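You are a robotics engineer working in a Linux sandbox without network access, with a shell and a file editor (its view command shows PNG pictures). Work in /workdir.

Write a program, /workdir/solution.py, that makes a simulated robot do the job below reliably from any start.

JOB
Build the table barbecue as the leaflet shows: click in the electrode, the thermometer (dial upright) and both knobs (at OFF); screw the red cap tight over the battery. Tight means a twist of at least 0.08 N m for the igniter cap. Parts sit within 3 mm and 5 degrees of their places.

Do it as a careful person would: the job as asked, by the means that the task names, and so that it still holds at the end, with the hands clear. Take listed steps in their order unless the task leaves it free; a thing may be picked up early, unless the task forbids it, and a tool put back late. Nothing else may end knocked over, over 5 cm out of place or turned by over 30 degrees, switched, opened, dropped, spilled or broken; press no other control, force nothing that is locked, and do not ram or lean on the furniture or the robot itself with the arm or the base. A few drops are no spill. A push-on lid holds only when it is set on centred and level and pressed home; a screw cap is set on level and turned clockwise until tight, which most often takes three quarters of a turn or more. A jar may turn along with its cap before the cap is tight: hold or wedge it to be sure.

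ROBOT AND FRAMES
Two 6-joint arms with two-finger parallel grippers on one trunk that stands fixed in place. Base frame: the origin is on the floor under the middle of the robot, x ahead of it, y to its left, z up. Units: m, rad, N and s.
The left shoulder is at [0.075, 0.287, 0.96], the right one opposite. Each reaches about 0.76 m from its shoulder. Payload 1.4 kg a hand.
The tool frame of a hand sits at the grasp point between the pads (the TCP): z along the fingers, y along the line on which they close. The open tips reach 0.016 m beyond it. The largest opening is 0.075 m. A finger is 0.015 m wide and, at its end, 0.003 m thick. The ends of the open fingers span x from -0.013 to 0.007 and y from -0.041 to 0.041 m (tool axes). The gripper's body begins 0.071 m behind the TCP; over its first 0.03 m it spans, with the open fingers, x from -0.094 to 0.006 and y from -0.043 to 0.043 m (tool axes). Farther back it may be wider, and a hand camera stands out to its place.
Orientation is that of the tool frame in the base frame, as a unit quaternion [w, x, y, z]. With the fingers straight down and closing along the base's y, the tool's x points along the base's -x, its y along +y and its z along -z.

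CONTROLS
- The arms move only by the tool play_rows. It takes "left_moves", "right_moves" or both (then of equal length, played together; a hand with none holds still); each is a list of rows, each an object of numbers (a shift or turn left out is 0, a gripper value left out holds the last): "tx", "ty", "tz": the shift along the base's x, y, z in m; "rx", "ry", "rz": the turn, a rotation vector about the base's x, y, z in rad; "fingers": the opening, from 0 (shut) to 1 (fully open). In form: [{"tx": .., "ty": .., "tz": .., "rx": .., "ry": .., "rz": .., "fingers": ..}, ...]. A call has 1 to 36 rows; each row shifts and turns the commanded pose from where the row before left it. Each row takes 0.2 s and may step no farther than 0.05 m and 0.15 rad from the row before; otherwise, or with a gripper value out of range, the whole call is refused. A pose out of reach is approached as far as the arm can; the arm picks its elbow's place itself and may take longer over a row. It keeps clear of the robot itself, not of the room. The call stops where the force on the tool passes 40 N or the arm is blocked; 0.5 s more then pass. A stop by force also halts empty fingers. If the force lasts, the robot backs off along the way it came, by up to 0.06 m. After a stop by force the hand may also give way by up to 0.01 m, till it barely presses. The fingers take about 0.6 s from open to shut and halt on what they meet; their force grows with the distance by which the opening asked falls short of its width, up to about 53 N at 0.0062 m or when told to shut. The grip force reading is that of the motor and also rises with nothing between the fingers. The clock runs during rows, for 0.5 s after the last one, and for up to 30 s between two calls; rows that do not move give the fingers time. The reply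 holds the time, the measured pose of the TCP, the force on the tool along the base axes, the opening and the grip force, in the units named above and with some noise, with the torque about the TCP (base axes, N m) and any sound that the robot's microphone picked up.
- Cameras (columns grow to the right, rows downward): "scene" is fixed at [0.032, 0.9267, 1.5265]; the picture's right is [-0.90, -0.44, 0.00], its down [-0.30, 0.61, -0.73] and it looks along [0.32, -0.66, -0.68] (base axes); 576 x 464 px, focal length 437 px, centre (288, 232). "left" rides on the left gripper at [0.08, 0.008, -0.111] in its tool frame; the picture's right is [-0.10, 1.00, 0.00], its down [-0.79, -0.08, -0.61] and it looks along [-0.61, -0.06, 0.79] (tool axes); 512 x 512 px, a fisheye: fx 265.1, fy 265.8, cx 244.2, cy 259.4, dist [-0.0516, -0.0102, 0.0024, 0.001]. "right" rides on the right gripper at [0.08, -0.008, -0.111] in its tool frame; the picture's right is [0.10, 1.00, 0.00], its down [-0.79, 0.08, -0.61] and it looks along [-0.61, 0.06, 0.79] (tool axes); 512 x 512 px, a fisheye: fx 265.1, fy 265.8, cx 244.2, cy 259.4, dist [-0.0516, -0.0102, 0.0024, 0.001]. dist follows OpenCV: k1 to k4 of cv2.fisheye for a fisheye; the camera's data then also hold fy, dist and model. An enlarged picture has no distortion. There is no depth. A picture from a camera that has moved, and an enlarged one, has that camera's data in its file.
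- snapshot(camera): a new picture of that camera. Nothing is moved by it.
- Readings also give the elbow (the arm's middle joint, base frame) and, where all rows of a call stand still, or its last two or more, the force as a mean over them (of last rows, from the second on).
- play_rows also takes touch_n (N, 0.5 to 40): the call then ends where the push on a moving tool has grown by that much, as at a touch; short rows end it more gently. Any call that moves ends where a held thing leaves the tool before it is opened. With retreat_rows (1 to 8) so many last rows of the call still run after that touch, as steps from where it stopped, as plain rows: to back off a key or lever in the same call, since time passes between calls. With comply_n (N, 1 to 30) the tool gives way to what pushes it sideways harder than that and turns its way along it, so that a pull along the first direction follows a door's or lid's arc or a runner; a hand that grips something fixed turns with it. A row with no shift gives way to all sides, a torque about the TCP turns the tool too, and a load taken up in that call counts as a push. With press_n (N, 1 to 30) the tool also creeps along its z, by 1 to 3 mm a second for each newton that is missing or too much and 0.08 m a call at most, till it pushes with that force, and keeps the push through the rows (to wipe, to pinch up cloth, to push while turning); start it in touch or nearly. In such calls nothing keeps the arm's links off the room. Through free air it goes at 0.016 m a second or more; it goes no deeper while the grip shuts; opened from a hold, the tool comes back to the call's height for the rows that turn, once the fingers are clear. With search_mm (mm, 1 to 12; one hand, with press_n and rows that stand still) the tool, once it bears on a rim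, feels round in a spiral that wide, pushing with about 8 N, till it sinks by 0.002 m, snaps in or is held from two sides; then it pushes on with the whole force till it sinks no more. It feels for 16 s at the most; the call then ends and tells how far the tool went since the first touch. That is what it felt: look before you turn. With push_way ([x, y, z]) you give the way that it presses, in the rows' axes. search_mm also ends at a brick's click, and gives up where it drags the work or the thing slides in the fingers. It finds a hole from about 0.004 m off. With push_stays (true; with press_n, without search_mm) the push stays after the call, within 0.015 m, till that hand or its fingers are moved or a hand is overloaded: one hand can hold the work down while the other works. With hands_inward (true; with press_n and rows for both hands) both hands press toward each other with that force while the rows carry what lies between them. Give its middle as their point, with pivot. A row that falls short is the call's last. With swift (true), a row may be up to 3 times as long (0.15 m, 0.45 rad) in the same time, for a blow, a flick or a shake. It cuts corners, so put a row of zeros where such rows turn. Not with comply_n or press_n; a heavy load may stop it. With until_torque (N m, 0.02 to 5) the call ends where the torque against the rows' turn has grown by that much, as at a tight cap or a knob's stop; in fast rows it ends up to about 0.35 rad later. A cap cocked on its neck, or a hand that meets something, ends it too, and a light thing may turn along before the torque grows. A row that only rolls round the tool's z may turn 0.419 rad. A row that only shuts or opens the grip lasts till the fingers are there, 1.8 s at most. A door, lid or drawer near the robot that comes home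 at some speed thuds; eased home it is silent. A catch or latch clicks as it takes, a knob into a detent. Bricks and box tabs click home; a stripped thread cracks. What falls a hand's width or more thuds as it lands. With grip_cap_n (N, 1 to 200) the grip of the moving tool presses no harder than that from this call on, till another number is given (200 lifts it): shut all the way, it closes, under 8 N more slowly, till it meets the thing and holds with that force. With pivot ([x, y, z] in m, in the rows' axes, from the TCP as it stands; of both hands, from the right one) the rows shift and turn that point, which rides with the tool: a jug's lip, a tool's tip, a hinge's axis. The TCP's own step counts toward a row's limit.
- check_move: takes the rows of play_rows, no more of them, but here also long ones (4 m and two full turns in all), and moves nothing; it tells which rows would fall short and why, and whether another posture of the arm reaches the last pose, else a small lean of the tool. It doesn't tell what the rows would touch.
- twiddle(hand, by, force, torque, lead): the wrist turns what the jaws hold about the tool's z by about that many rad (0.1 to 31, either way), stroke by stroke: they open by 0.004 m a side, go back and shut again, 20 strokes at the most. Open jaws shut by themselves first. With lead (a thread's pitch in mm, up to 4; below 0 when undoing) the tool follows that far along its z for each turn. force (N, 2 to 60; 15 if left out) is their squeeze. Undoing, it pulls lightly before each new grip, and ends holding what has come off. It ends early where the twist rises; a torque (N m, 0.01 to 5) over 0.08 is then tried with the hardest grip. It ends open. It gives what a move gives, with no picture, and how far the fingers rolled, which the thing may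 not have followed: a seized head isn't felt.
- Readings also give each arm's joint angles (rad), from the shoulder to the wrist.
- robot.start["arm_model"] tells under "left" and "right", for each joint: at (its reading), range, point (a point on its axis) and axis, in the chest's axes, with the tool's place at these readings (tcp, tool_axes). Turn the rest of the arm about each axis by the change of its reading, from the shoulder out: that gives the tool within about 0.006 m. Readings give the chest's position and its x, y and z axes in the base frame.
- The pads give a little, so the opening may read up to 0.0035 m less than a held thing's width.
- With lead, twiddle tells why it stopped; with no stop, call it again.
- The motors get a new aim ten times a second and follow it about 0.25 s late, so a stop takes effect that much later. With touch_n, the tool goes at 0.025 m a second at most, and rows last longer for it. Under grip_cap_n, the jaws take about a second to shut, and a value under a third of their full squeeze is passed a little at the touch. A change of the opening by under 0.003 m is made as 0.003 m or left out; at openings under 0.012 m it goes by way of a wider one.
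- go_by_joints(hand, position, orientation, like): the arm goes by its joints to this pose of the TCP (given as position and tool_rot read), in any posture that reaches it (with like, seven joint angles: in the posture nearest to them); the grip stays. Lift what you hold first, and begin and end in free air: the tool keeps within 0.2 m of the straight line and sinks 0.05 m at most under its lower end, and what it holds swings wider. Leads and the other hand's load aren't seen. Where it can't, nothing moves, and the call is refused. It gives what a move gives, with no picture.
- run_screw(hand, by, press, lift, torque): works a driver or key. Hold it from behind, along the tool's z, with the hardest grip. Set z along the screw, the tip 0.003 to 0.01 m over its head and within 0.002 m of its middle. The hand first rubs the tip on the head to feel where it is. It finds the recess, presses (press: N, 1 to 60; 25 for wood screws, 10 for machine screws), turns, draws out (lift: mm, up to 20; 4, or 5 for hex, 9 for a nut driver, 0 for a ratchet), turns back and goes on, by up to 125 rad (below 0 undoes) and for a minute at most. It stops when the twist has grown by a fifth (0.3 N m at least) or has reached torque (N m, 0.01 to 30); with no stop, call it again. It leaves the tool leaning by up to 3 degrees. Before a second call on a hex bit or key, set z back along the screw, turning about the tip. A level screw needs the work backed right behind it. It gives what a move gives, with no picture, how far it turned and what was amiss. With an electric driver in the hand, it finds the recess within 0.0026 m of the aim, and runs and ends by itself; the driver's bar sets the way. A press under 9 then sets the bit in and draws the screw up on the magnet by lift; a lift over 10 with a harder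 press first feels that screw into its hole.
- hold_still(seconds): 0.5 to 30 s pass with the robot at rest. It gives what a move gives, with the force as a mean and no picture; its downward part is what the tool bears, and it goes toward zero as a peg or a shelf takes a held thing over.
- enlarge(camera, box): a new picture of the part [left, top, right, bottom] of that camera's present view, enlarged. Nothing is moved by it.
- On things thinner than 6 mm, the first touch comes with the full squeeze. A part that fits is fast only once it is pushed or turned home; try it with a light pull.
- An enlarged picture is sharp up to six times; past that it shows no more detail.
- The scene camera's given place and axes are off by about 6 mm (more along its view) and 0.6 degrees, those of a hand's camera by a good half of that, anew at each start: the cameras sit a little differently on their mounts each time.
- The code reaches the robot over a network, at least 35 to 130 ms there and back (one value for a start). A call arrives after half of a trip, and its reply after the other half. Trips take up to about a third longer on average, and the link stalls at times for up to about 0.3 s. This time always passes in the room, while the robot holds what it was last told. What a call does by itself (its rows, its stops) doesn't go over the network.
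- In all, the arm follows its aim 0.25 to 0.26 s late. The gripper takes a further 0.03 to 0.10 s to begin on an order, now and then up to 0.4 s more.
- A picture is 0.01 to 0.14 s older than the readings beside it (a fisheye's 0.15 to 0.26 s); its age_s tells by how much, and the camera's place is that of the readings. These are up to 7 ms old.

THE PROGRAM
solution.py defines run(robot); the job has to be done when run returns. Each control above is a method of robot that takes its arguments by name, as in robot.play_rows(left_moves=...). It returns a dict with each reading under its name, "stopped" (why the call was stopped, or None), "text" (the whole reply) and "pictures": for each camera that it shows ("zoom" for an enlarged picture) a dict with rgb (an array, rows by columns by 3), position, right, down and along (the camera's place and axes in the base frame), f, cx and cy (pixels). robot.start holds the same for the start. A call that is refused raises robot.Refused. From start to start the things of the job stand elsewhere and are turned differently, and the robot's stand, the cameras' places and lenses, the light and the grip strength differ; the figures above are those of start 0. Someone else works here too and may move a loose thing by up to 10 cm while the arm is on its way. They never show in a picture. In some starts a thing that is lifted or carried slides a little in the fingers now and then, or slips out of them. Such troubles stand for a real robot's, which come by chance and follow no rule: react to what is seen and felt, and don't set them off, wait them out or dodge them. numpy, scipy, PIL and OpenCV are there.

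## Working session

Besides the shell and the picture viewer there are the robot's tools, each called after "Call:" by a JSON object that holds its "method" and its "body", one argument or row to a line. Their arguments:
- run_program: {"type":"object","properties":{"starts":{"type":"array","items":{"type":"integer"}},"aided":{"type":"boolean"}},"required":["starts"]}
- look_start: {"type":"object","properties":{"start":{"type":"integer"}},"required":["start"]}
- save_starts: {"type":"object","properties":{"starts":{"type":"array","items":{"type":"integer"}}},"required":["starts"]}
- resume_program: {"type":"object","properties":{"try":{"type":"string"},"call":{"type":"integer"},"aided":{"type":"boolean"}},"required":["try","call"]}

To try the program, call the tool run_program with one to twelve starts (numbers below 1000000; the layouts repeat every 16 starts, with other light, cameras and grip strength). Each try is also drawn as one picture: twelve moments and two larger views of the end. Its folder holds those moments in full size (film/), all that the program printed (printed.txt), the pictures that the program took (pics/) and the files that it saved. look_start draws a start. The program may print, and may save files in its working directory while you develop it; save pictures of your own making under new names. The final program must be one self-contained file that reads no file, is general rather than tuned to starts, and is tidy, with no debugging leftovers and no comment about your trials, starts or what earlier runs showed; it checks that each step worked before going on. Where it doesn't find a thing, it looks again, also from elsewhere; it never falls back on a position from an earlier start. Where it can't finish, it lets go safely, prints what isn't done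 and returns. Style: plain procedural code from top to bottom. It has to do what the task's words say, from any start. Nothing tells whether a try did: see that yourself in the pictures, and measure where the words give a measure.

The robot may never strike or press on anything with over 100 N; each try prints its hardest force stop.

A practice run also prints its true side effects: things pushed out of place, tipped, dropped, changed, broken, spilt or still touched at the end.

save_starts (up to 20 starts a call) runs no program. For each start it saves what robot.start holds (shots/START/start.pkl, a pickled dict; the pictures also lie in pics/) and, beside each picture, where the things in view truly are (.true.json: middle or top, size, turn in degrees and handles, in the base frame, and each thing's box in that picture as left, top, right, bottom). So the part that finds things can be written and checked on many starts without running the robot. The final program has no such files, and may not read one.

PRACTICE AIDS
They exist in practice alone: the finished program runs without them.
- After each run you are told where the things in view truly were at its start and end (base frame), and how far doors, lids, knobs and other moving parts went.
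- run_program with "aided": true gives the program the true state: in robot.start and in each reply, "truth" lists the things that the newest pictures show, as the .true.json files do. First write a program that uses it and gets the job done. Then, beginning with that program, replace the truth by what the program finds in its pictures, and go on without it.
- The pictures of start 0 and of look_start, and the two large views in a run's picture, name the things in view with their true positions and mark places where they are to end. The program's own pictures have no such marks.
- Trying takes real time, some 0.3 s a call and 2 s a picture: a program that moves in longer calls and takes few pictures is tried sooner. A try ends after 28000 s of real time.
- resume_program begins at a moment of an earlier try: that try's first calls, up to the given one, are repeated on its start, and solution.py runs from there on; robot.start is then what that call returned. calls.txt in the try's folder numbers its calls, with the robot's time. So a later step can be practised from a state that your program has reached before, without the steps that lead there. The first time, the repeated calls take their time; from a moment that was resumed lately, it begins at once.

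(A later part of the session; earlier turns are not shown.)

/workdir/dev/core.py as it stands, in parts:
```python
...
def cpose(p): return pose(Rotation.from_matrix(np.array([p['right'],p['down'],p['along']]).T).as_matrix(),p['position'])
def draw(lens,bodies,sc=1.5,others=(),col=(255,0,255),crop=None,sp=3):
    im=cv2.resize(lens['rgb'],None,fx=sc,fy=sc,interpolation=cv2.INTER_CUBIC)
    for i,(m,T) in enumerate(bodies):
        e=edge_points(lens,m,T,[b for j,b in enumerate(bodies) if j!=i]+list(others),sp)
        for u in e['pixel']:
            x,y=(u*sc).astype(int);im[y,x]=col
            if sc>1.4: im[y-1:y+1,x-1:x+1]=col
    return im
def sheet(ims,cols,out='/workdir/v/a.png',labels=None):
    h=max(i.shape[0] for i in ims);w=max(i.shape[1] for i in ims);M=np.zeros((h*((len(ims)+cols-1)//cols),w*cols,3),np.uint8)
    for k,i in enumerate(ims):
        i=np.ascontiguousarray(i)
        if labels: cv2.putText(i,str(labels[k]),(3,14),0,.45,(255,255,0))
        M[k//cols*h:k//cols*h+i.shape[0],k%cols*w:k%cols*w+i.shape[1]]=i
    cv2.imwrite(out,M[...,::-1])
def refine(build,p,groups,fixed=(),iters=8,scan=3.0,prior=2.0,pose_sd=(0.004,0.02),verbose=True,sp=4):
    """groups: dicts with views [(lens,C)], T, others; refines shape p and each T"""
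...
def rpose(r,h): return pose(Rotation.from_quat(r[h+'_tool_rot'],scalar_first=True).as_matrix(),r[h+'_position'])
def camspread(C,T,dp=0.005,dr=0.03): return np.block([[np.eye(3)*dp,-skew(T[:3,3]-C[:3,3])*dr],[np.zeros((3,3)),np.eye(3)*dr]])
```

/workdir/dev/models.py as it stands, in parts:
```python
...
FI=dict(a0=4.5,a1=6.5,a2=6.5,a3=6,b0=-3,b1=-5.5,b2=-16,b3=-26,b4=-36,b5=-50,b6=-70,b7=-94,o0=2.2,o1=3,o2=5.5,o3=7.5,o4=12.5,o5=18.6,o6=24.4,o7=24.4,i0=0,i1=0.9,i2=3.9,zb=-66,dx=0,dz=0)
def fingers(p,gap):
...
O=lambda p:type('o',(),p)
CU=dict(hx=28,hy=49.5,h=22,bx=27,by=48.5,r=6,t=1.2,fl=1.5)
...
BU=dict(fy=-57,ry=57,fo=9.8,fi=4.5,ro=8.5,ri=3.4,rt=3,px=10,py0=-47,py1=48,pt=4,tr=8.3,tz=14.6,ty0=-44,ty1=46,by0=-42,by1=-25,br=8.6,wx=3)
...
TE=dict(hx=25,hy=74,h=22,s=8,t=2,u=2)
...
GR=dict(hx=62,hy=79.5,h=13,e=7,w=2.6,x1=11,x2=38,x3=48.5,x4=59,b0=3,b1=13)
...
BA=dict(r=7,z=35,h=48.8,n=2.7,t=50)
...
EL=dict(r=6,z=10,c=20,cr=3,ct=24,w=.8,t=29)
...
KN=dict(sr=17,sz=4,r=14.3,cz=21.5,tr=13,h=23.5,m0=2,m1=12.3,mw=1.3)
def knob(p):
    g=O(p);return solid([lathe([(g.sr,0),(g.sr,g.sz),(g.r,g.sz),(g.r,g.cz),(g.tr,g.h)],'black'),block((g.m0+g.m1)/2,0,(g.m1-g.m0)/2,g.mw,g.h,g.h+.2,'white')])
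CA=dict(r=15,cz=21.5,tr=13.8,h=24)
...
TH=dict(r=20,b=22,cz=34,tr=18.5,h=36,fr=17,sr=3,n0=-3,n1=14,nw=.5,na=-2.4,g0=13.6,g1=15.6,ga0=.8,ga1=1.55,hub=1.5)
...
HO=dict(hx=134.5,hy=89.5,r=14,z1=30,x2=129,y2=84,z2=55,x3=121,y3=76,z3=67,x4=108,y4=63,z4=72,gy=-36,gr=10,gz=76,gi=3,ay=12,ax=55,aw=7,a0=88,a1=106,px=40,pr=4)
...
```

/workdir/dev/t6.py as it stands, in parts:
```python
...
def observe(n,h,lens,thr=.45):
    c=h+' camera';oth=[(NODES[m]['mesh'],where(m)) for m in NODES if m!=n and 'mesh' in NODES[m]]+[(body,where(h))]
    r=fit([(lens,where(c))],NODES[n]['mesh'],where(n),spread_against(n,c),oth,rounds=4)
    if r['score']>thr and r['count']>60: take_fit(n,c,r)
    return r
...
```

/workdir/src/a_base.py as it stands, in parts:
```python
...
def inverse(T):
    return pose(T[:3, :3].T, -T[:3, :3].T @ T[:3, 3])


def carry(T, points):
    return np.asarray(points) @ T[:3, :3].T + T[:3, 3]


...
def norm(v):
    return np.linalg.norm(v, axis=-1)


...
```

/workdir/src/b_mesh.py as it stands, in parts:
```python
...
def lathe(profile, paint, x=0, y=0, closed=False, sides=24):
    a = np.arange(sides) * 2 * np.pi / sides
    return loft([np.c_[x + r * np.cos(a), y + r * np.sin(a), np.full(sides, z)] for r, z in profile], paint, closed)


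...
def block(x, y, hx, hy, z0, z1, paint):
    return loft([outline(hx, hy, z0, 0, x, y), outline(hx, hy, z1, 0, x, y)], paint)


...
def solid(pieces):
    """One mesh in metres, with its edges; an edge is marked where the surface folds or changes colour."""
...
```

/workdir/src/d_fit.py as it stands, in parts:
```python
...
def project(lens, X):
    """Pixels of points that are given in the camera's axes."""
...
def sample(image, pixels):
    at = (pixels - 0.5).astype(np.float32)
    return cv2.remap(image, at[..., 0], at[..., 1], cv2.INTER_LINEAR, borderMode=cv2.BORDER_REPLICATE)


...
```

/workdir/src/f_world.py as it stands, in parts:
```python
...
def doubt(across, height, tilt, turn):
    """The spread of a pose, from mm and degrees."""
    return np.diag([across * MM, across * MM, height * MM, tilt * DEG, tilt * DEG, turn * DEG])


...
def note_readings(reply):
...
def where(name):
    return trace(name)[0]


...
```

View /workdir/v/a.png

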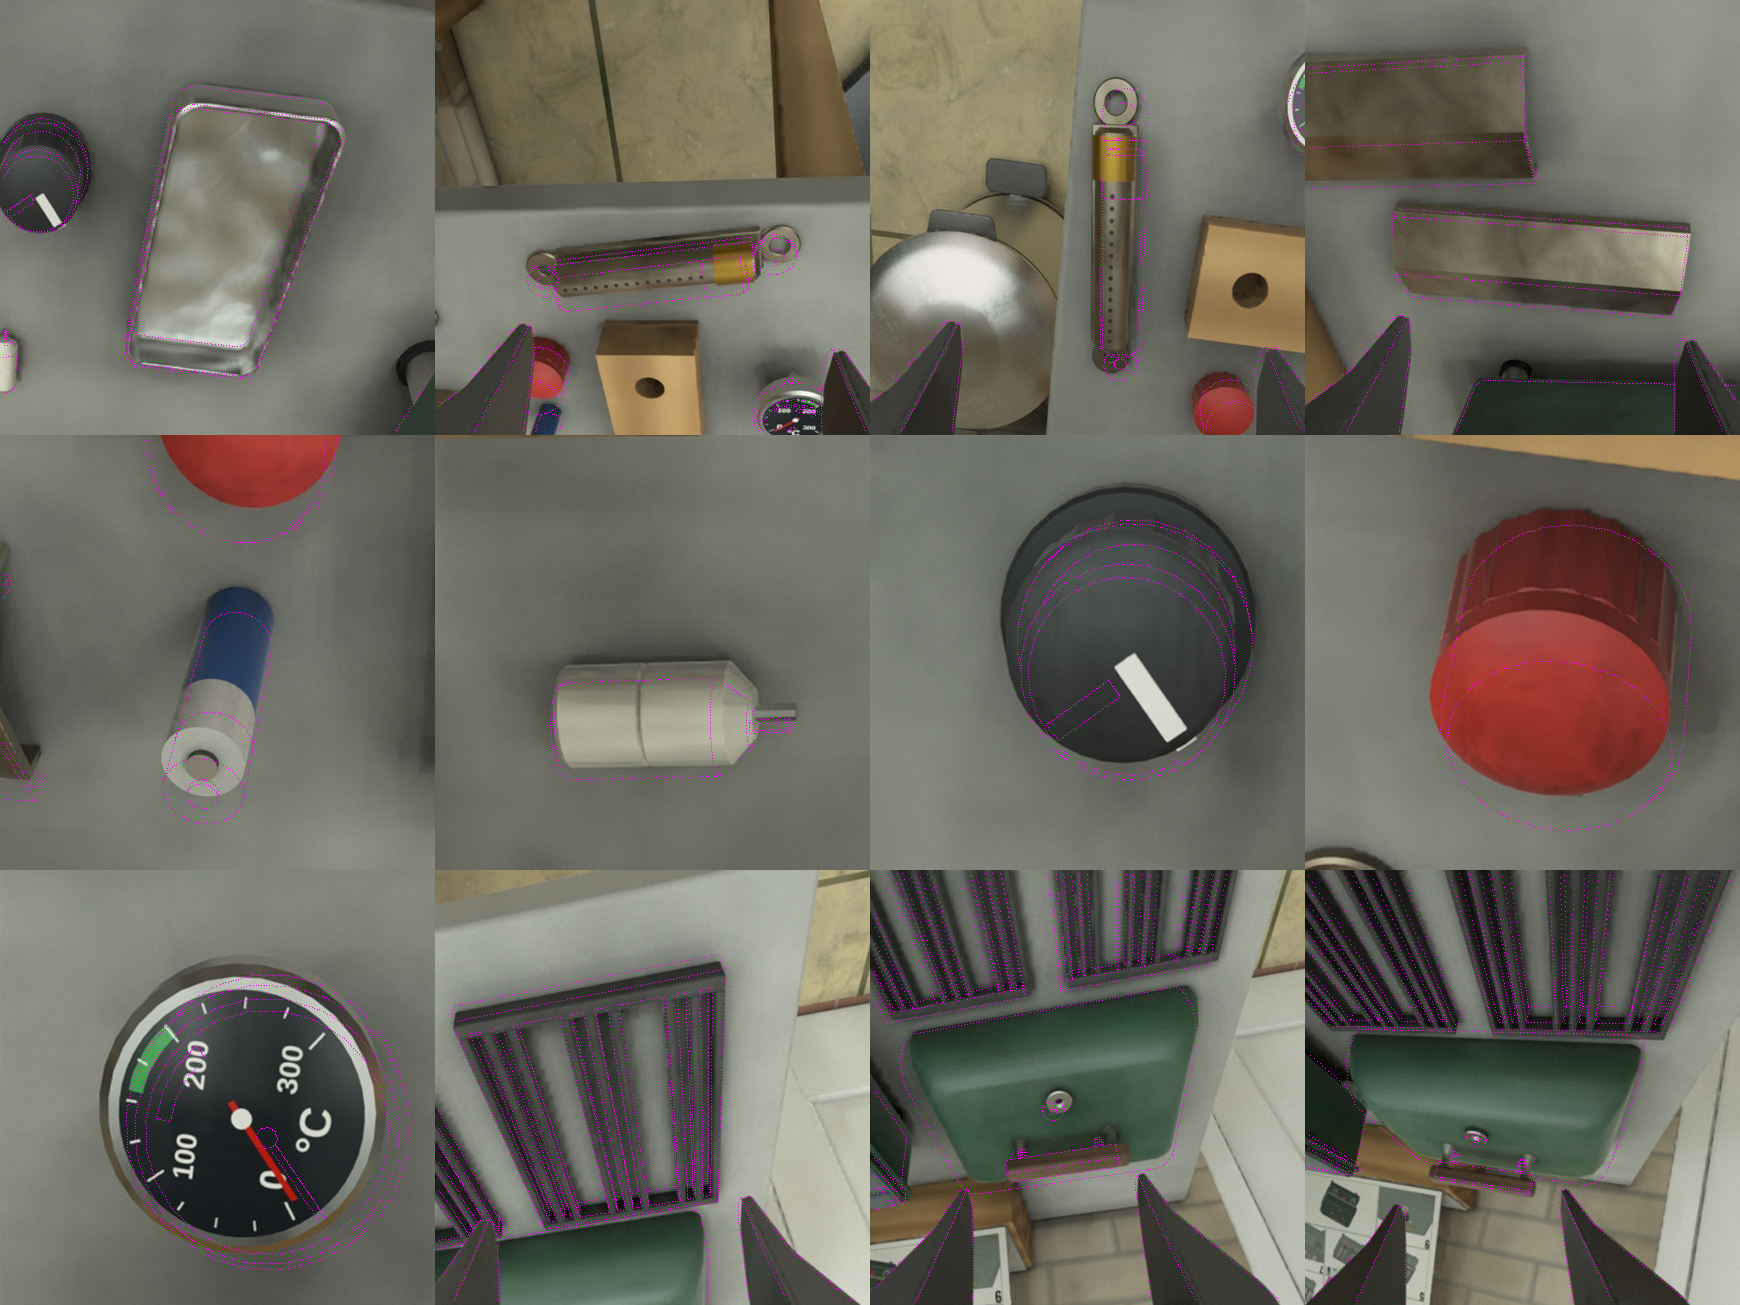

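```bash
cd /workdir && sed -i "s/block((g.m0+g.m1)\/2,0,(g.m1-g.m0)\/2,g.mw,g.h,g.h+.2,'white')/block(0,(g.m0+g.m1)\/2,g.mw,(g.m1-g.m0)\/2,g.h,g.h+.2,'white')/" dev/models.py && cat > dev/t7.py <<'E'
exec(open('/workdir/dev/core.py').read());exec(open('/workdir/dev/models.py').read())
L=pickle.load(open('runs/007_start7/log.pkl','rb'));CP,W=pickle.load(open('dev/cp7.pkl','rb'))
FI.update(dict(b1=-4,b2=-17.4,b3=-28.1,b4=-39.1,b5=-54.2,b6=-81.2,b7=-89.3,o2=5.25,o3=7.3,o4=12.5,o5=18.9,o6=24.9,o7=23.4,i1=.83,i2=4.4,zb=-65))
J=dict(cup=(cup,CU,[('cup1',i) for i in (1,14,16,20,40)],('hx','hy','h')),
 burner=(burner,BU,[('tube2',i) for i in (7,9,11,13)],('fy','ry','wx')),
 tent=(tent,TE,[('tent4',i) for i in (15,17,19,21)]+[('tent5',i) for i in (15,19,21)],('hy','h')),
 battery=(battery,BA,[('battery9',i) for i in (23,25,27,29)],('t',)),
 electrode=(electrode,EL,[('electrode11',i) for i in (31,33,35,37)],('r','z')),
 knob=(knob,KN,[('knob12',i) for i in (39,41,43,45)],('sr','h')),
 cap=(cap,CA,[('cap14',i) for i in (47,49,51,53)],('r','h')),
 thermometer=(thermometer,TH,[('thermometer15',i) for i in (55,57,59,61)],('r','h','sr','n0','na')),
 grate=(grate,GR,[('grate7',i) for i in (63,65,67,69,71,73)]+[('grate8',i) for i in (69,71,73,75)],('hx','hy','h')),
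 hood=(hood,HO,[('hood10',i) for i in (69,71,73,75,62,64,66)],('hx','hy','a1')))
ims=[]
for k in sys.argv[1:]:
    b,p,V,fx=J[k];G=[]
    for n,i in V:
        C=CP[i];T=W[n];lens=L[i]['pic']
        r=fit([(lens,C)],b(p),T,doubt(3,1.2,.3,1.5),rounds=5)
        G.append(dict(views=[(lens,C)],T=r['T'],W=np.diag([1e4,1e4,1e6,1e6,1e6,1e3])))
    p=refine(b,p,G,fixed=fx,iters=9,scan=2,prior=2,verbose=False,sp=3)
    print(k,[round(g['score'],2) for g in G])
    for g in G[:3]:
        lens,C=g['views'][0];T=inverse(C)@g['T'];m=b(p);u=project(lens,carry(T,m['points']));c=(u.max(0)+u.min(0))/2;s=np.ptp(u,axis=0).max()*.55
        sc=420/(2*s);im=draw(lens,[(m,T)],sc,sp=4/sc);im=np.pad(im,((420,420),(420,420),(0,0)));x,y=(c*sc+210).astype(int);ims.append(im[y:y+420,x:x+420])
sheet(ims,4)
E
python dev/t7.py cup burner tent grate hood
```

```text
dict(hx=28,hy=49.5,h=22,bx=26.34,by=48.68,r=7.02,t=0.95,fl=4.61)
cup [np.float64(0.73), np.float64(0.75), np.float64(0.75), np.float64(0.66), np.float64(0.8)]

dict(fy=-57,ry=57,fo=9.6,fi=4.86,ro=9.56,ri=0.2,rt=1.72,px=9.88,py0=-48.5,py1=48.59,pt=5.88,tr=7.49,tz=13.44,ty0=-43.08,ty1=48.43,by0=-44.22,by1=-27.43,br=8.71,wx=3)
burner [np.float64(0.69), np.float64(0.76), np.float64(0.73), np.float64(0.74)]

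dict(hx=24.96,hy=74,h=22,s=9.54,t=0.01,u=0.02)
tent [np.float64(0.84), np.float64(0.84), np.float64(0.75), np.float64(0.88), np.float64(0.54), np.float64(0.71), np.float64(0.57)]

dict(hx=62,hy=79.5,h=13,e=6.35,w=2.41,x1=11.43,x2=36.98,x3=48.41,x4=59.75,b0=3.83,b1=12.44)
grate [np.float64(0.41), np.float64(0.69), np.float64(0.51), np.float64(0.47), np.float64(0.75), np.float64(0.42), np.float64(0.49), np.float64(0.49), np.float64(0.7), np.float64(0.43)]

dict(hx=134.5,hy=89.5,r=16.96,z1=29.25,x2=125.37,y2=80.87,z2=49.37,x3=116.19,y3=73.47,z3=61.38,x4=108.48,y4=60.59,z4=67.12,gy=-42.31,gr=9.38,gz=72.93,gi=2.95,ay=11.98,ax=56.12,aw=5.08,a0=86.27,a1=106,px=43.68,pr=5.5)
hood [np.float64(0.4), np.float64(0.4), np.float64(0.3), np.float64(0.48), np.float64(0.35), np.float64(0.5), np.float64(0.44)]
```

View /workdir/v/a.png

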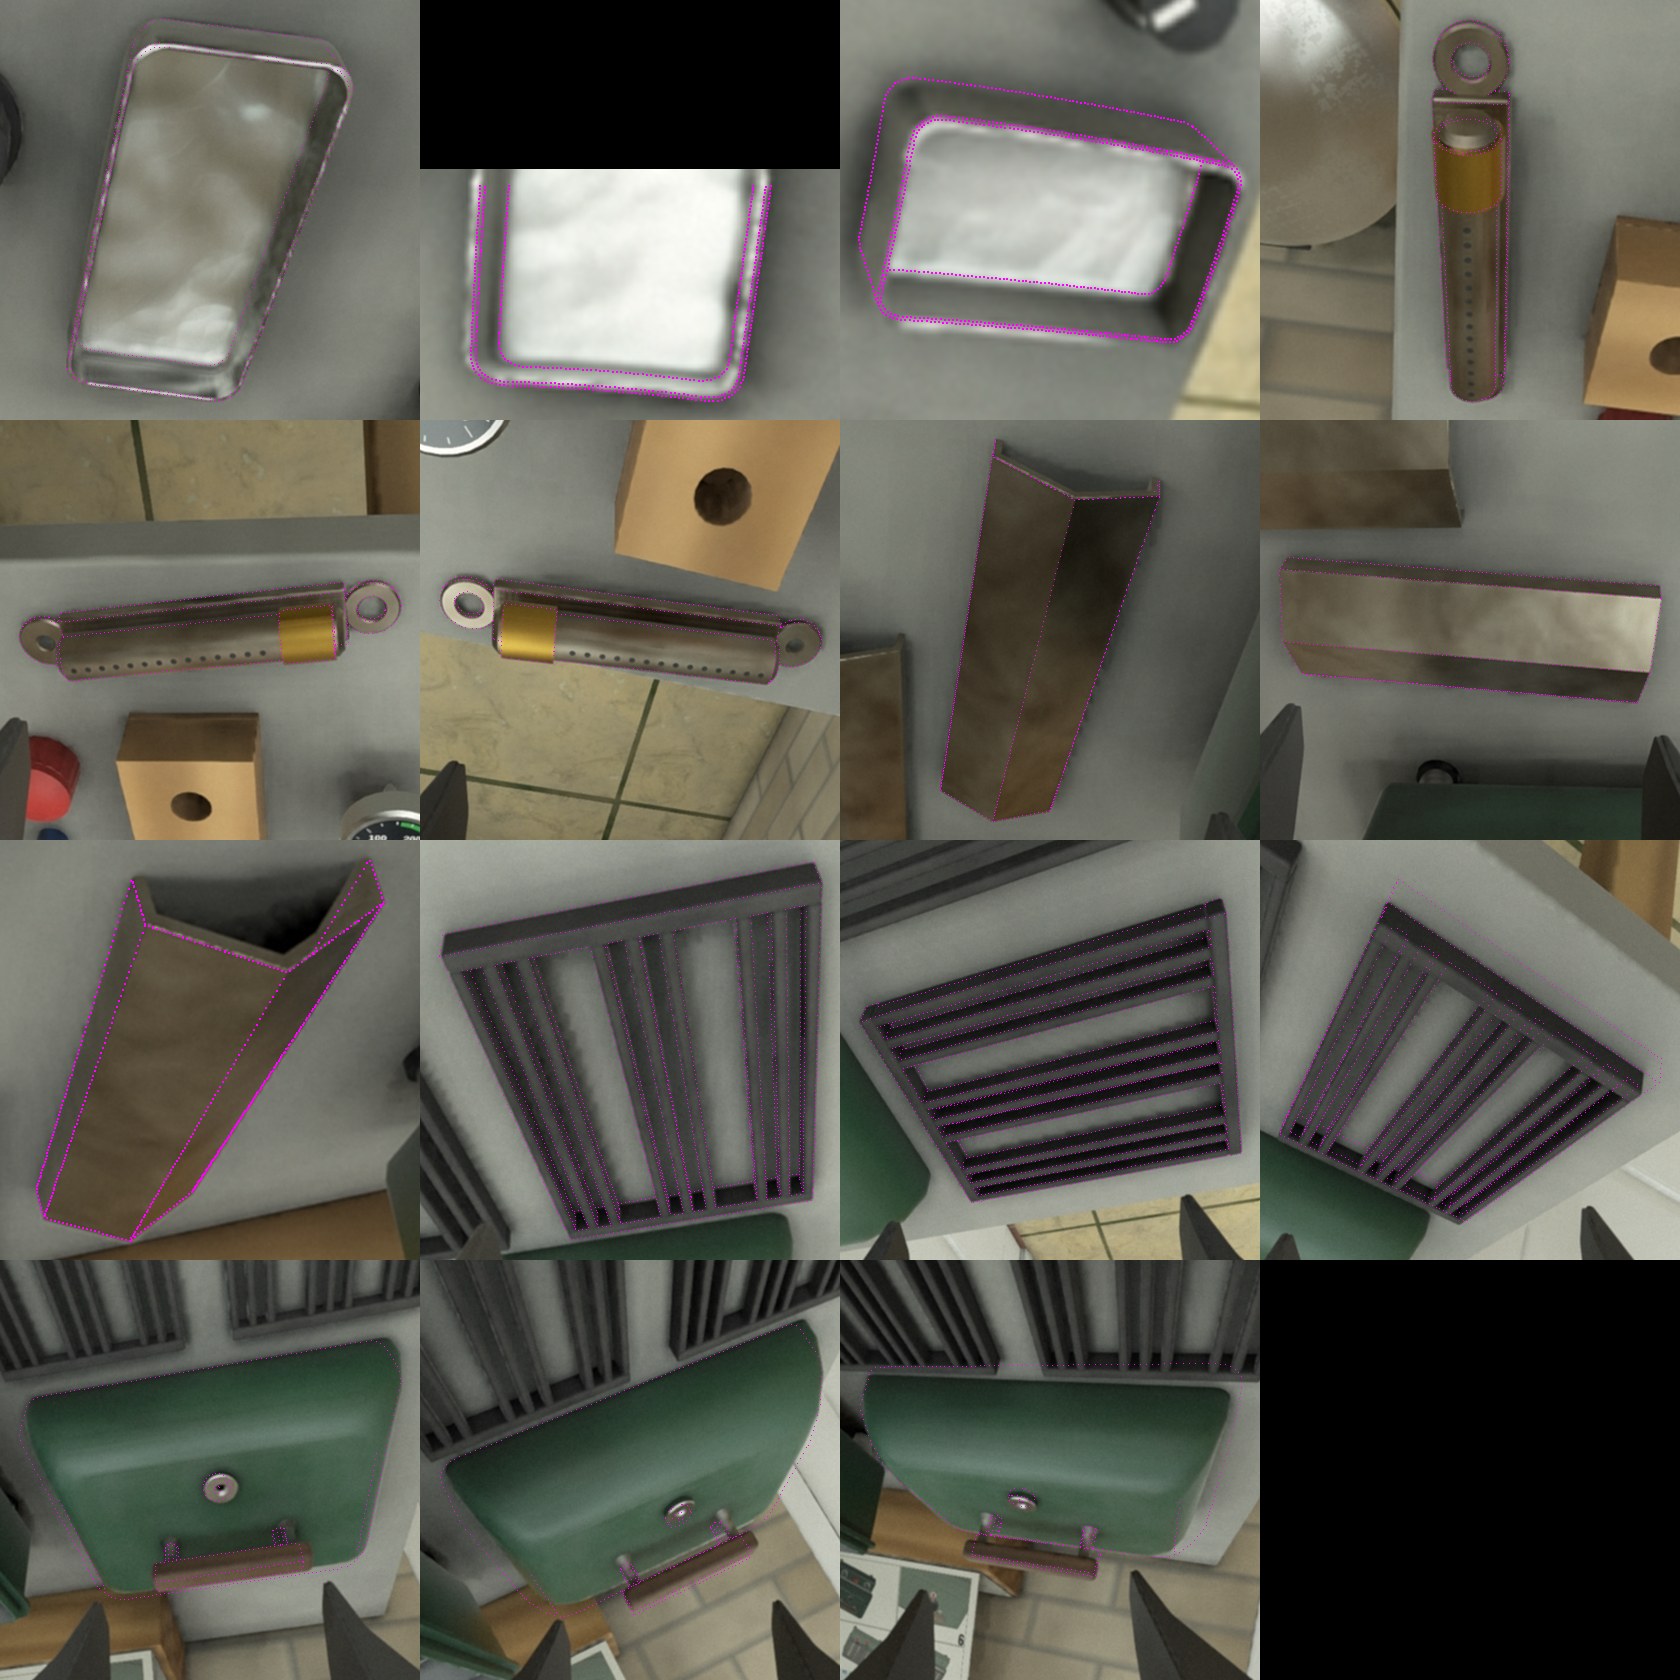

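```bash
cd /workdir && cat >> dev/models.py <<'E'
FI.update(dict(b1=-4,b2=-17.4,b3=-28.1,b4=-39.1,b5=-54.2,b6=-81.2,b7=-89.3,o2=5.25,o3=7.3,o4=12.5,o5=18.9,o6=24.9,o7=23.4,i1=.83,i2=4.4,zb=-65))
CU=dict(hx=28,hy=49.5,h=22,bx=26.34,by=48.68,r=7.02,t=0.95,fl=3)
BU=dict(fy=-57,ry=57,fo=9.6,fi=4.86,ro=8.6,ri=3.4,rt=1.9,px=9.88,py0=-48.5,py1=48.59,pt=5.88,tr=7.9,tz=14,ty0=-46,ty1=48.43,by0=-44.22,by1=-27.43,br=8.71,wx=3)
TE=dict(hx=25,hy=74,h=22,s=9.54,t=2,u=2.3)
GR=dict(hx=62,hy=79.5,h=13,e=6.35,w=2.41,x1=11.43,x2=36.98,x3=48.41,x4=59.7,b0=1,b1=12.8)
HO=dict(hx=134.5,hy=89.5,r=16.96,z1=15,x2=125.37,y2=80.87,z2=49.37,x3=116.19,y3=73.47,z3=61.38,x4=108.48,y4=60.59,z4=67.12,gy=-42.31,gr=9.38,gz=72.93,gi=2.95,ay=11.98,ax=56.12,aw=7,a0=88,a1=106,px=43.68,pr=4.5)
E
cat > dev/t8.py <<'E'
__name__='x';exec(open('/workdir/dev/t6.py').read())
for rep in range(2):
    for i in range(0,76,2):
        l=L[i];note_readings(l['r']);o=[]
        for n in ('firebox0','grate8','grate7','tent4','tent5','tent6','cup1','tube2','cap14','battery9'):
            for j in (i,i+1):
                r=observe(n,l['h'],L[j]['pic'],.58)
                if r['count']>60:o.append(f"{n[:2]}{r['score']*100:.0f}/{norm(r['z']):.0f}")
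        if rep and i>56: print(i,*o)
    for h in HANDS: print(ARMS[h]['errors']/DEG)
    if rep==0: BELIEF['cov']*=9
    CP={}
for i in range(0,76,2):
    l=L[i];note_readings(l['r'])
    for n in ('firebox0','grate8','grate7','tent4','tent5','tent6','cup1','tube2','cap14','battery9'):
        for j in (i,i+1): r=observe(n,l['h'],L[j]['pic'],.58)
    CP[i]=CP[i+1]=where(l['h']+' camera')
pickle.dump((CP,{m:where(m) for m in NODES}),open('dev/cp7.pkl','wb'))
ims=[]
for i in (63,65,67,69,71,73,75,68):
    C=CP[i];ims.append(draw(L[i]['pic'],[(NODES[m]['mesh'],inverse(C)@where(m)) for m in NODES if 'mesh' in NODES[m]],.85))
sheet(ims,4,'v/b.png')
E
time python dev/t8.py;  python dev/t7.py  battery electrode knob cap thermometer hood
```

```text
{'fl': 29.43, 'lx': 120.02, 'ly': 75.01, 'lz': 97.47, 'ux': 126.09, 'uy': 81.16, 'tx': 125.9, 'ty': 81.17, 'tz': 118, 'ox': 130.0, 'oy': 85.14, 'cz': 114.89, 'gz': 108.02, 'gx': 136, 'gy': 91.21, 'gb': 104.04, 'bx': 130.52, 'by': 86.17, 'b0': 27.05, 'bx0': 125.51, 'by0': 81.38, 'rr': 10.36, 'px': 124.88, 'py0': -151.97, 'py1': -91.56, 'pz': 94.86, 'pb': 45.84, 'kx': 80.05, 'ky': -122.05, 'kz': 109.17, 'kr': 2.57, 'hr': 10.67, 'hi': 7.31, 'hz': 99.83, 'sx': 80.06, 'sy0': -57.14, 'sy1': 57.13, 'sz': 41.01, 'shx': 10.83, 'shy': 8.93, 'fr': 3.29, 'fz': 51.59, 'qr': 2.25, 'qz': 51.76, 'ex': -52.05, 'ey': -0.02, 'ez': 39.33, 'er': 5.87, 'ep': 48.31, 'ry': 72.39, 'rh': 3.34, 'rz': 68.73, 'rx': 120.8, 'rt': 0.0, 't0': 29.15, 't1': 50.88, 't2': 109.24, 'th': 3.06, 'tt': 81.38, 'cx': 32.33, 'cy0': -53.92, 'cy1': 56.26, 'cl': 12.88, 'ct': 2.5, 'cz2': 37.6}
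0.6258870439937337
0.6798905701073052
[-1.3305 -1.7839  2.9596 -3.9854 -0.02   -3.5471  0.0071  0.045   0.0656  0.1775 -0.101   0.0649  0.0084 -0.2769  0.2115]
[ 0.9702  1.1253  0.1509 -0.7674  3.154  -0.0286 -0.0034 -0.1637  0.1987 -0.0002 -0.     -0.0175 -0.0005  0.0044  0.0013]
58 te72/3 tu15/3 ca49/4 ba62/4
60 fi63/4 te66/2 cu71/1 tu4/0 ca50/4
62 fi60/1 gr69/3 gr84/2 gr41/2 gr43/3
64 gr46/4 gr61/2 gr66/1 gr68/3
66 fi58/5 gr59/3 gr24/3 gr44/3 gr37/2
68 fi51/3 fi38/1 gr42/3 gr39/2 gr33/2 gr32/2
70 fi54/5 fi34/2 gr42/3 gr34/3 gr67/2 gr44/6
72 fi59/3 fi70/5 gr63/2 gr77/9 gr45/2 gr44/5
74 fi48/2 fi41/2 gr47/2 gr47/2 gr71/2 gr55/3
[-1.6137 -1.1248  2.3578 -3.8446 -0.1797 -4.0244 -0.038  -0.1003  0.3172  0.0039 -0.0418 -0.067  -0.0917 -0.0172  0.081 ]
[ 0.8581  0.8497  0.2964 -0.6976  3.0559 -0.0798  0.0327 -0.3193  0.7049 -0.0002 -0.     -0.0154 -0.0004  0.0058  0.0013]

dict(r=7.03,z=33.61,h=48.59,n=2.69,t=50)
battery [np.float64(0.76), np.float64(0.76), np.float64(0.7), np.float64(0.74)]

dict(r=6,z=10,c=20.1,cr=2.93,ct=23.03,w=0.91,t=27.82)
electrode [np.float64(0.74), np.float64(0.79), np.float64(0.71), np.float64(0.73)]

dict(sr=17,sz=4.17,r=14.18,cz=21.41,tr=12.87,h=23.5,m0=1.54,m1=12.09,mw=1.34)
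knob [np.float64(0.29), np.float64(0.3), np.float64(0.3), np.float64(0.3)]

dict(r=15,cz=22.28,tr=13.64,h=24)
cap [np.float64(0.27), np.float64(0.24), np.float64(0.47), np.float64(0.24)]

dict(r=20,b=24.17,cz=34.18,tr=16.95,h=36,fr=16.95,sr=3,n0=-3,n1=13.66,nw=0.56,na=-2.4,g0=13.86,g1=16.07,ga0=0.81,ga1=1.59,hub=1.55)
thermometer [np.float64(0.81), np.float64(0.81), np.float64(0.81), np.float64(0.8)]

dict(hx=134.5,hy=89.5,r=8.91,z1=16.69,x2=125.35,y2=80.66,z2=47.29,x3=118.93,y3=71.58,z3=56.93,x4=108.84,y4=61.53,z4=63.69,gy=-36.36,gr=11.7,gz=69.03,gi=0.93,ay=11.76,ax=61.36,aw=9.46,a0=92.77,a1=106,px=48.96,pr=6.09)
hood [np.float64(0.54), np.float64(0.17), np.float64(0.53), np.float64(0.56), np.float64(0.5), np.float64(0.59), np.float64(0.53)]
real	0m40.502s
user	0m39.643s
sys	0m0.288s
```

View /workdir/v/a.png

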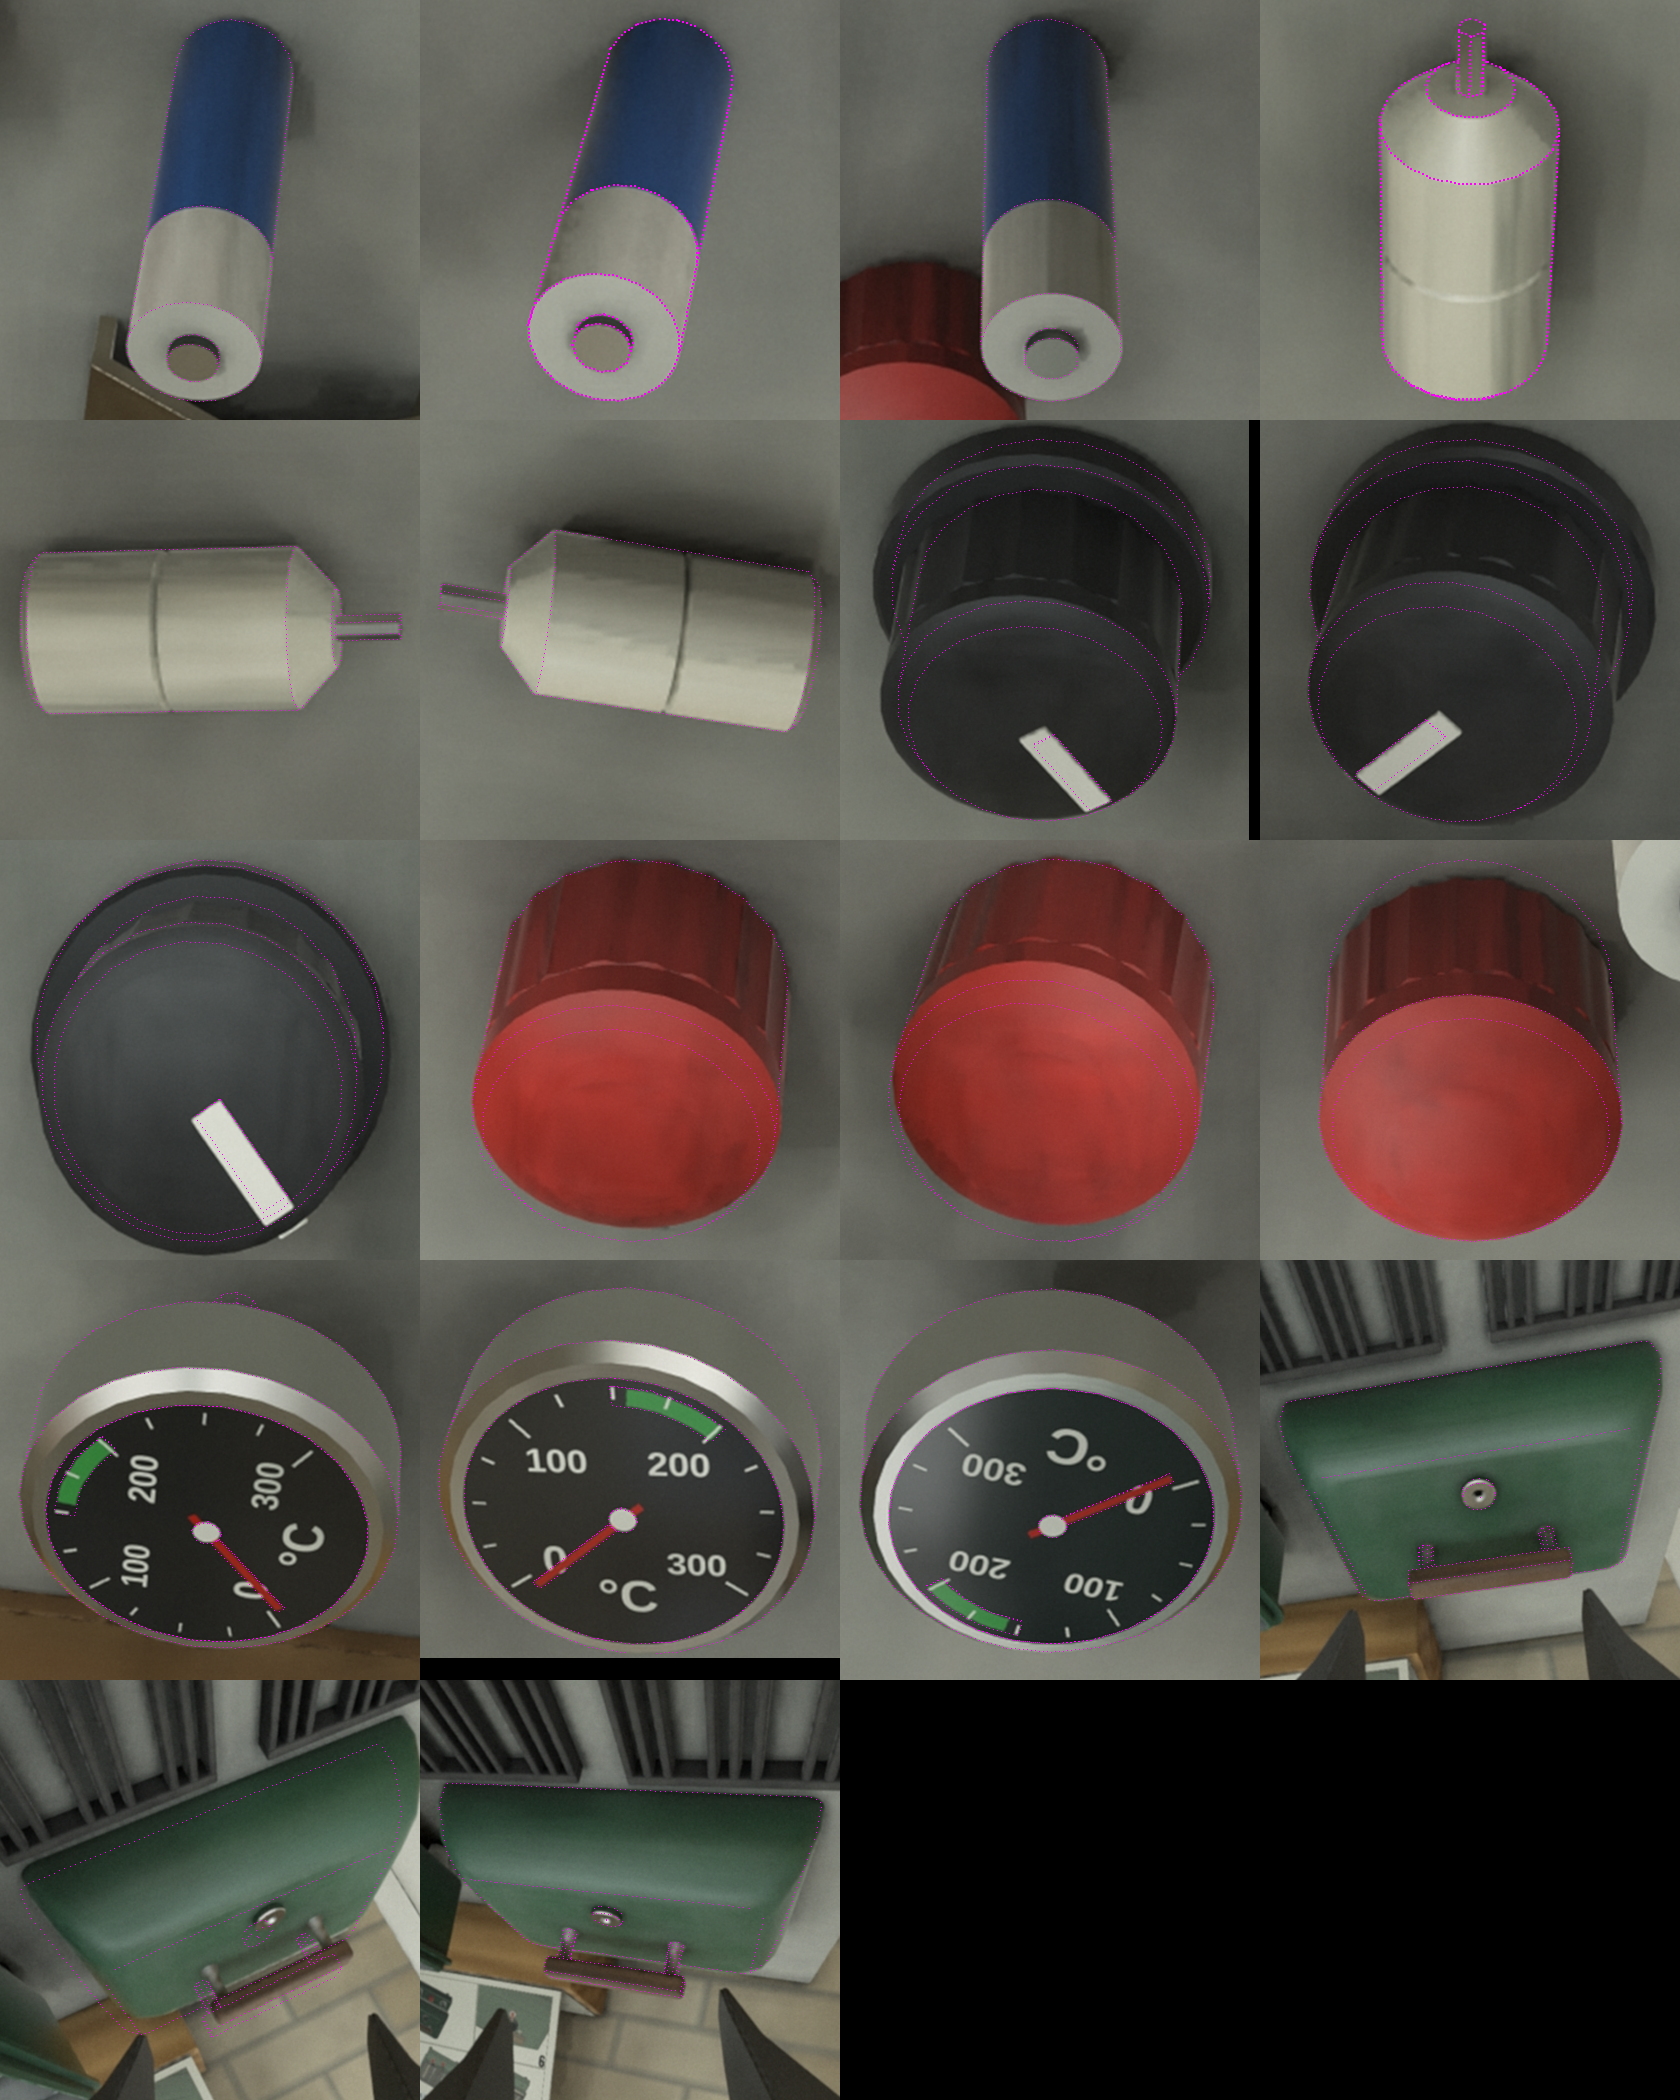

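```bash
cd /workdir && cat >> dev/models.py <<'E'
KN=dict(sr=17,sz=4.2,r=14.3,tr=14,h=23.5,m0=2,m1=13,mw=1.5)
def knob(p):
    g=O(p);return solid([lathe([(g.sr,0),(g.sr,g.sz),(g.r,g.sz),(g.tr,g.h)],'black'),block(0,(g.m0+g.m1)/2,g.mw,(g.m1-g.m0)/2,g.h,g.h+.3,'white')])
CA=dict(r=15,cz=20,tr=14.4,h=24)
def cap(p):
    g=O(p);return solid([lathe([(g.r,0),(g.r,g.cz),(g.tr,g.h)],'red')])
E
sed -i 's/doubt(3,1.2,.3,1.5)/doubt(3,4,.5,1.5)/; s/\[1e4,1e4,1e6,1e6,1e6,1e3\]/[1e4,1e4,1e4,1e5,1e5,1e3]/; s/G\[:3\]/G[:2]/' dev/t7.py; sed -i "s/(39,41,43,45)\],('sr','h'))/(39,41,43,45)],('sr',))/; s/(47,49,51,53)\],('r','h'))/(47,49,51,53)],('h','cz'))/" dev/t7.py;  python dev/t7.py knob cap grate tent burner electrode
```

```text
dict(sr=17,sz=4.3,r=13.6,tr=14.04,h=21.76,m0=1.17,m1=13.83,mw=1.64)
knob [np.float64(0.43), np.float64(0.51), np.float64(0.65), np.float64(0.38)]

dict(r=18.14,cz=20,tr=18.46,h=24)
cap [np.float64(0.76), np.float64(0.74), np.float64(0.5), np.float64(0.41)]

dict(hx=62,hy=79.5,h=13,e=6.37,w=2.37,x1=11.55,x2=37.23,x3=48.69,x4=60.02,b0=0.83,b1=12.74)
grate [np.float64(0.46), np.float64(0.71), np.float64(0.53), np.float64(0.47), np.float64(0.66), np.float64(0.46), np.float64(0.44), np.float64(0.36), np.float64(0.77), np.float64(0.48)]

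dict(hx=25,hy=74,h=22,s=9.61,t=2.56,u=4.37)
tent [np.float64(0.85), np.float64(0.85), np.float64(0.76), np.float64(0.87), np.float64(0.65), np.float64(0.74), np.float64(0.63)]

dict(fy=-57,ry=57,fo=9.62,fi=4.81,ro=9.5,ri=2.82,rt=1.66,px=9.87,py0=-48.48,py1=48.65,pt=5.94,tr=7.5,tz=13.46,ty0=-44.05,ty1=48.6,by0=-44,by1=-27.1,br=8.74,wx=3)
burner [np.float64(0.7), np.float64(0.77), np.float64(0.74), np.float64(0.75)]

dict(r=6,z=10,c=20.15,cr=2.9,ct=23.07,w=0.92,t=27.86)
electrode [np.float64(0.75), np.float64(0.79), np.float64(0.72), np.float64(0.74)]
```

View /workdir/v/a.png

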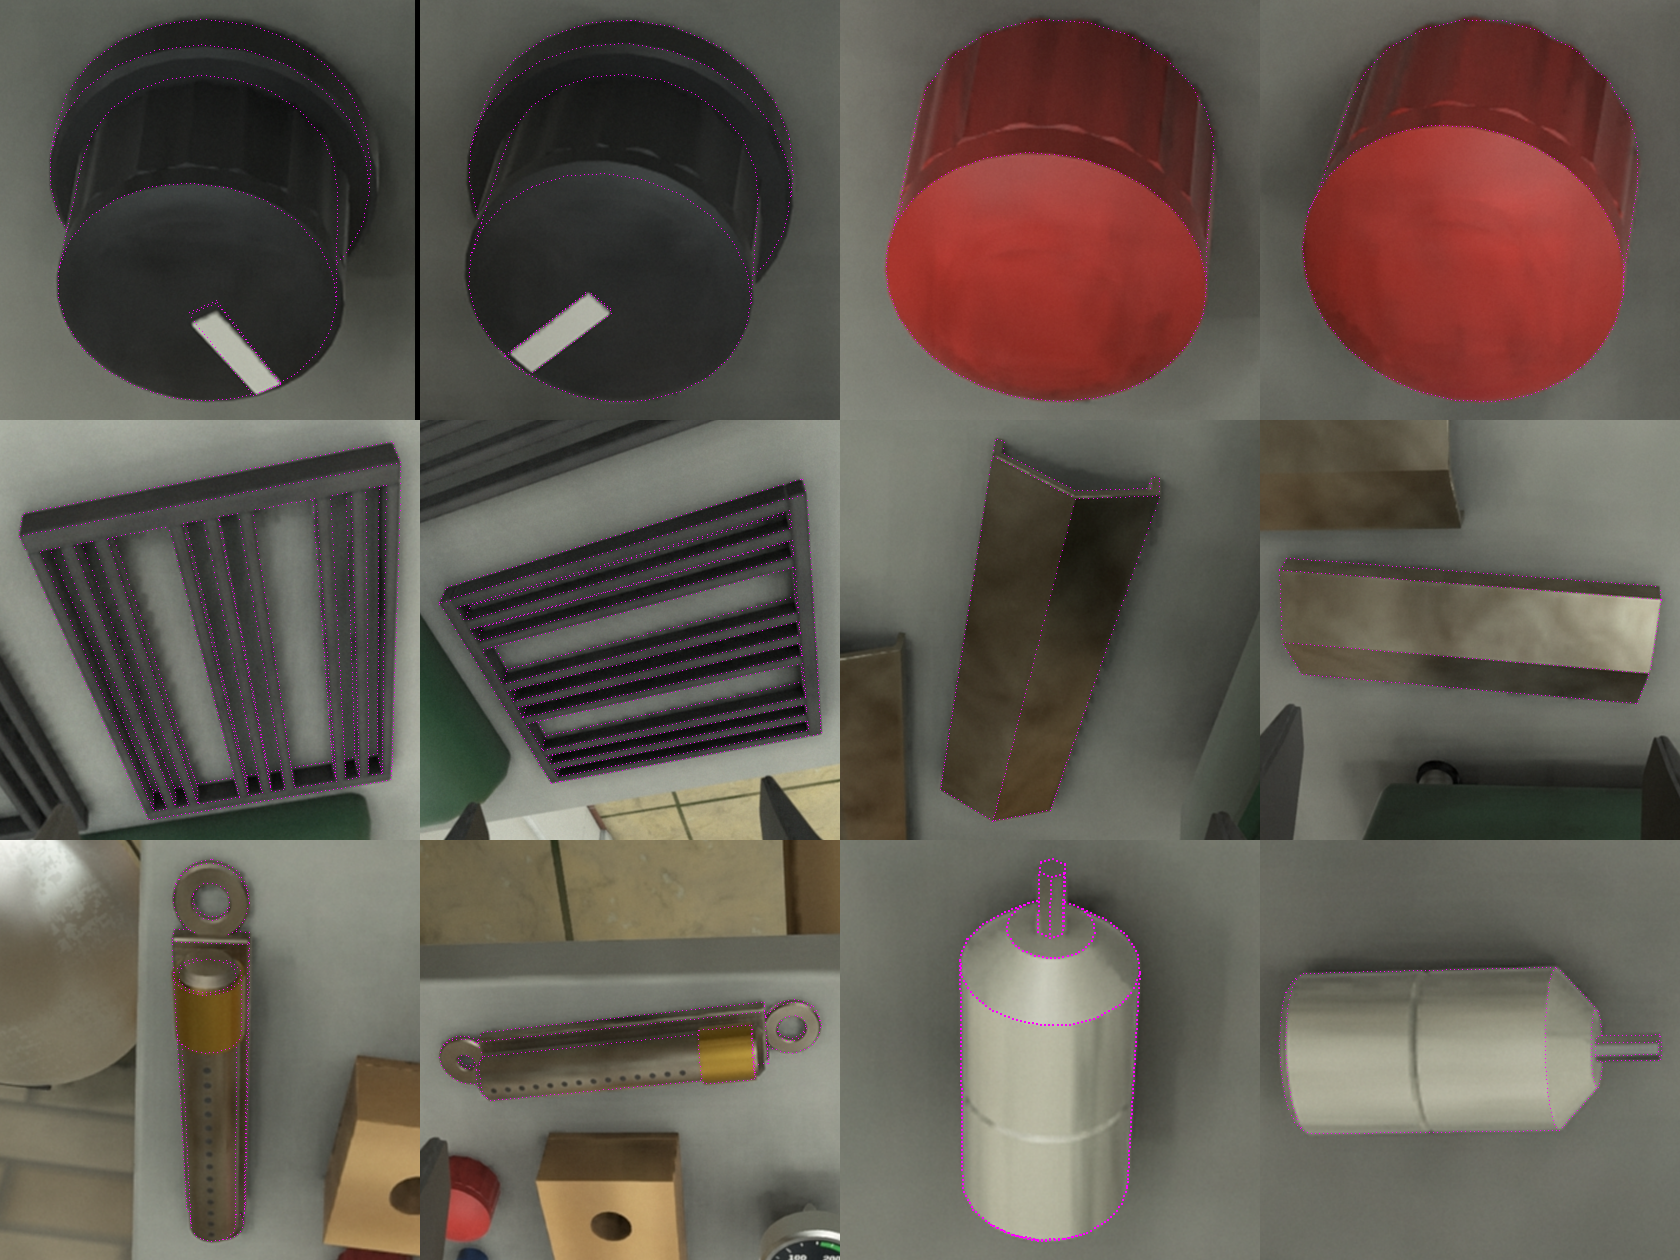

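```bash
cd /workdir && cat > dev/t9.py <<'E'
exec(open('/workdir/dev/core.py').read());exec(open('/workdir/dev/models.py').read())
L=pickle.load(open('runs/009_start12/log.pkl','rb'));ims=[]
for i in (0,3,6):
    C=cpose(L[i]['pic']);T=rpose(L[i]['r'],'left');m=fingers(FI,75)
    r=fit([(L[i]['pic'],C)],m,T,camspread(C,T,.01,.04),rounds=5)
    V=[(L[j]['pic'],cpose(L[j]['pic'])) for j in (i+1,i+2)]
    r=fit(V,m,r['T'],np.diag([.003]*3+[.01]*3),rounds=5);T=inverse(C)@r['T']
    # rectify onto the plane of the hand facing the camera
    s=2.2;g=np.stack(np.meshgrid(np.arange(-130,140,1/s),np.arange(-300,30,1/s)),-1)/1000
    eye=inverse(T)[:3,3];print(eye)
    if abs(eye[1])>abs(eye[0]): P=np.stack([g[...,0],0*g[...,0],g[...,1]],-1)
    else: P=np.stack([0*g[...,0],g[...,0],g[...,1]],-1)
    im=sample(L[i]['pic']['rgb'],project(L[i]['pic'],carry(T,P)));im=(255*(im/255)**.6).astype(np.uint8)
    for x in range(-120,140,20):
        for z in range(-300,30,20): cv2.circle(im,(int((x+130)*s),int((z+300)*s)),2 if x%100 or z%100 else 4,(255,0,0),-1)
    ims.append(im)
sheet(ims,3)
E
python dev/t9.py
```

```text
[-0.0362 -0.3006 -0.0576]
[-0.2885  0.0007 -0.0612]
[ 0.1833 -0.2264 -0.0637]
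```

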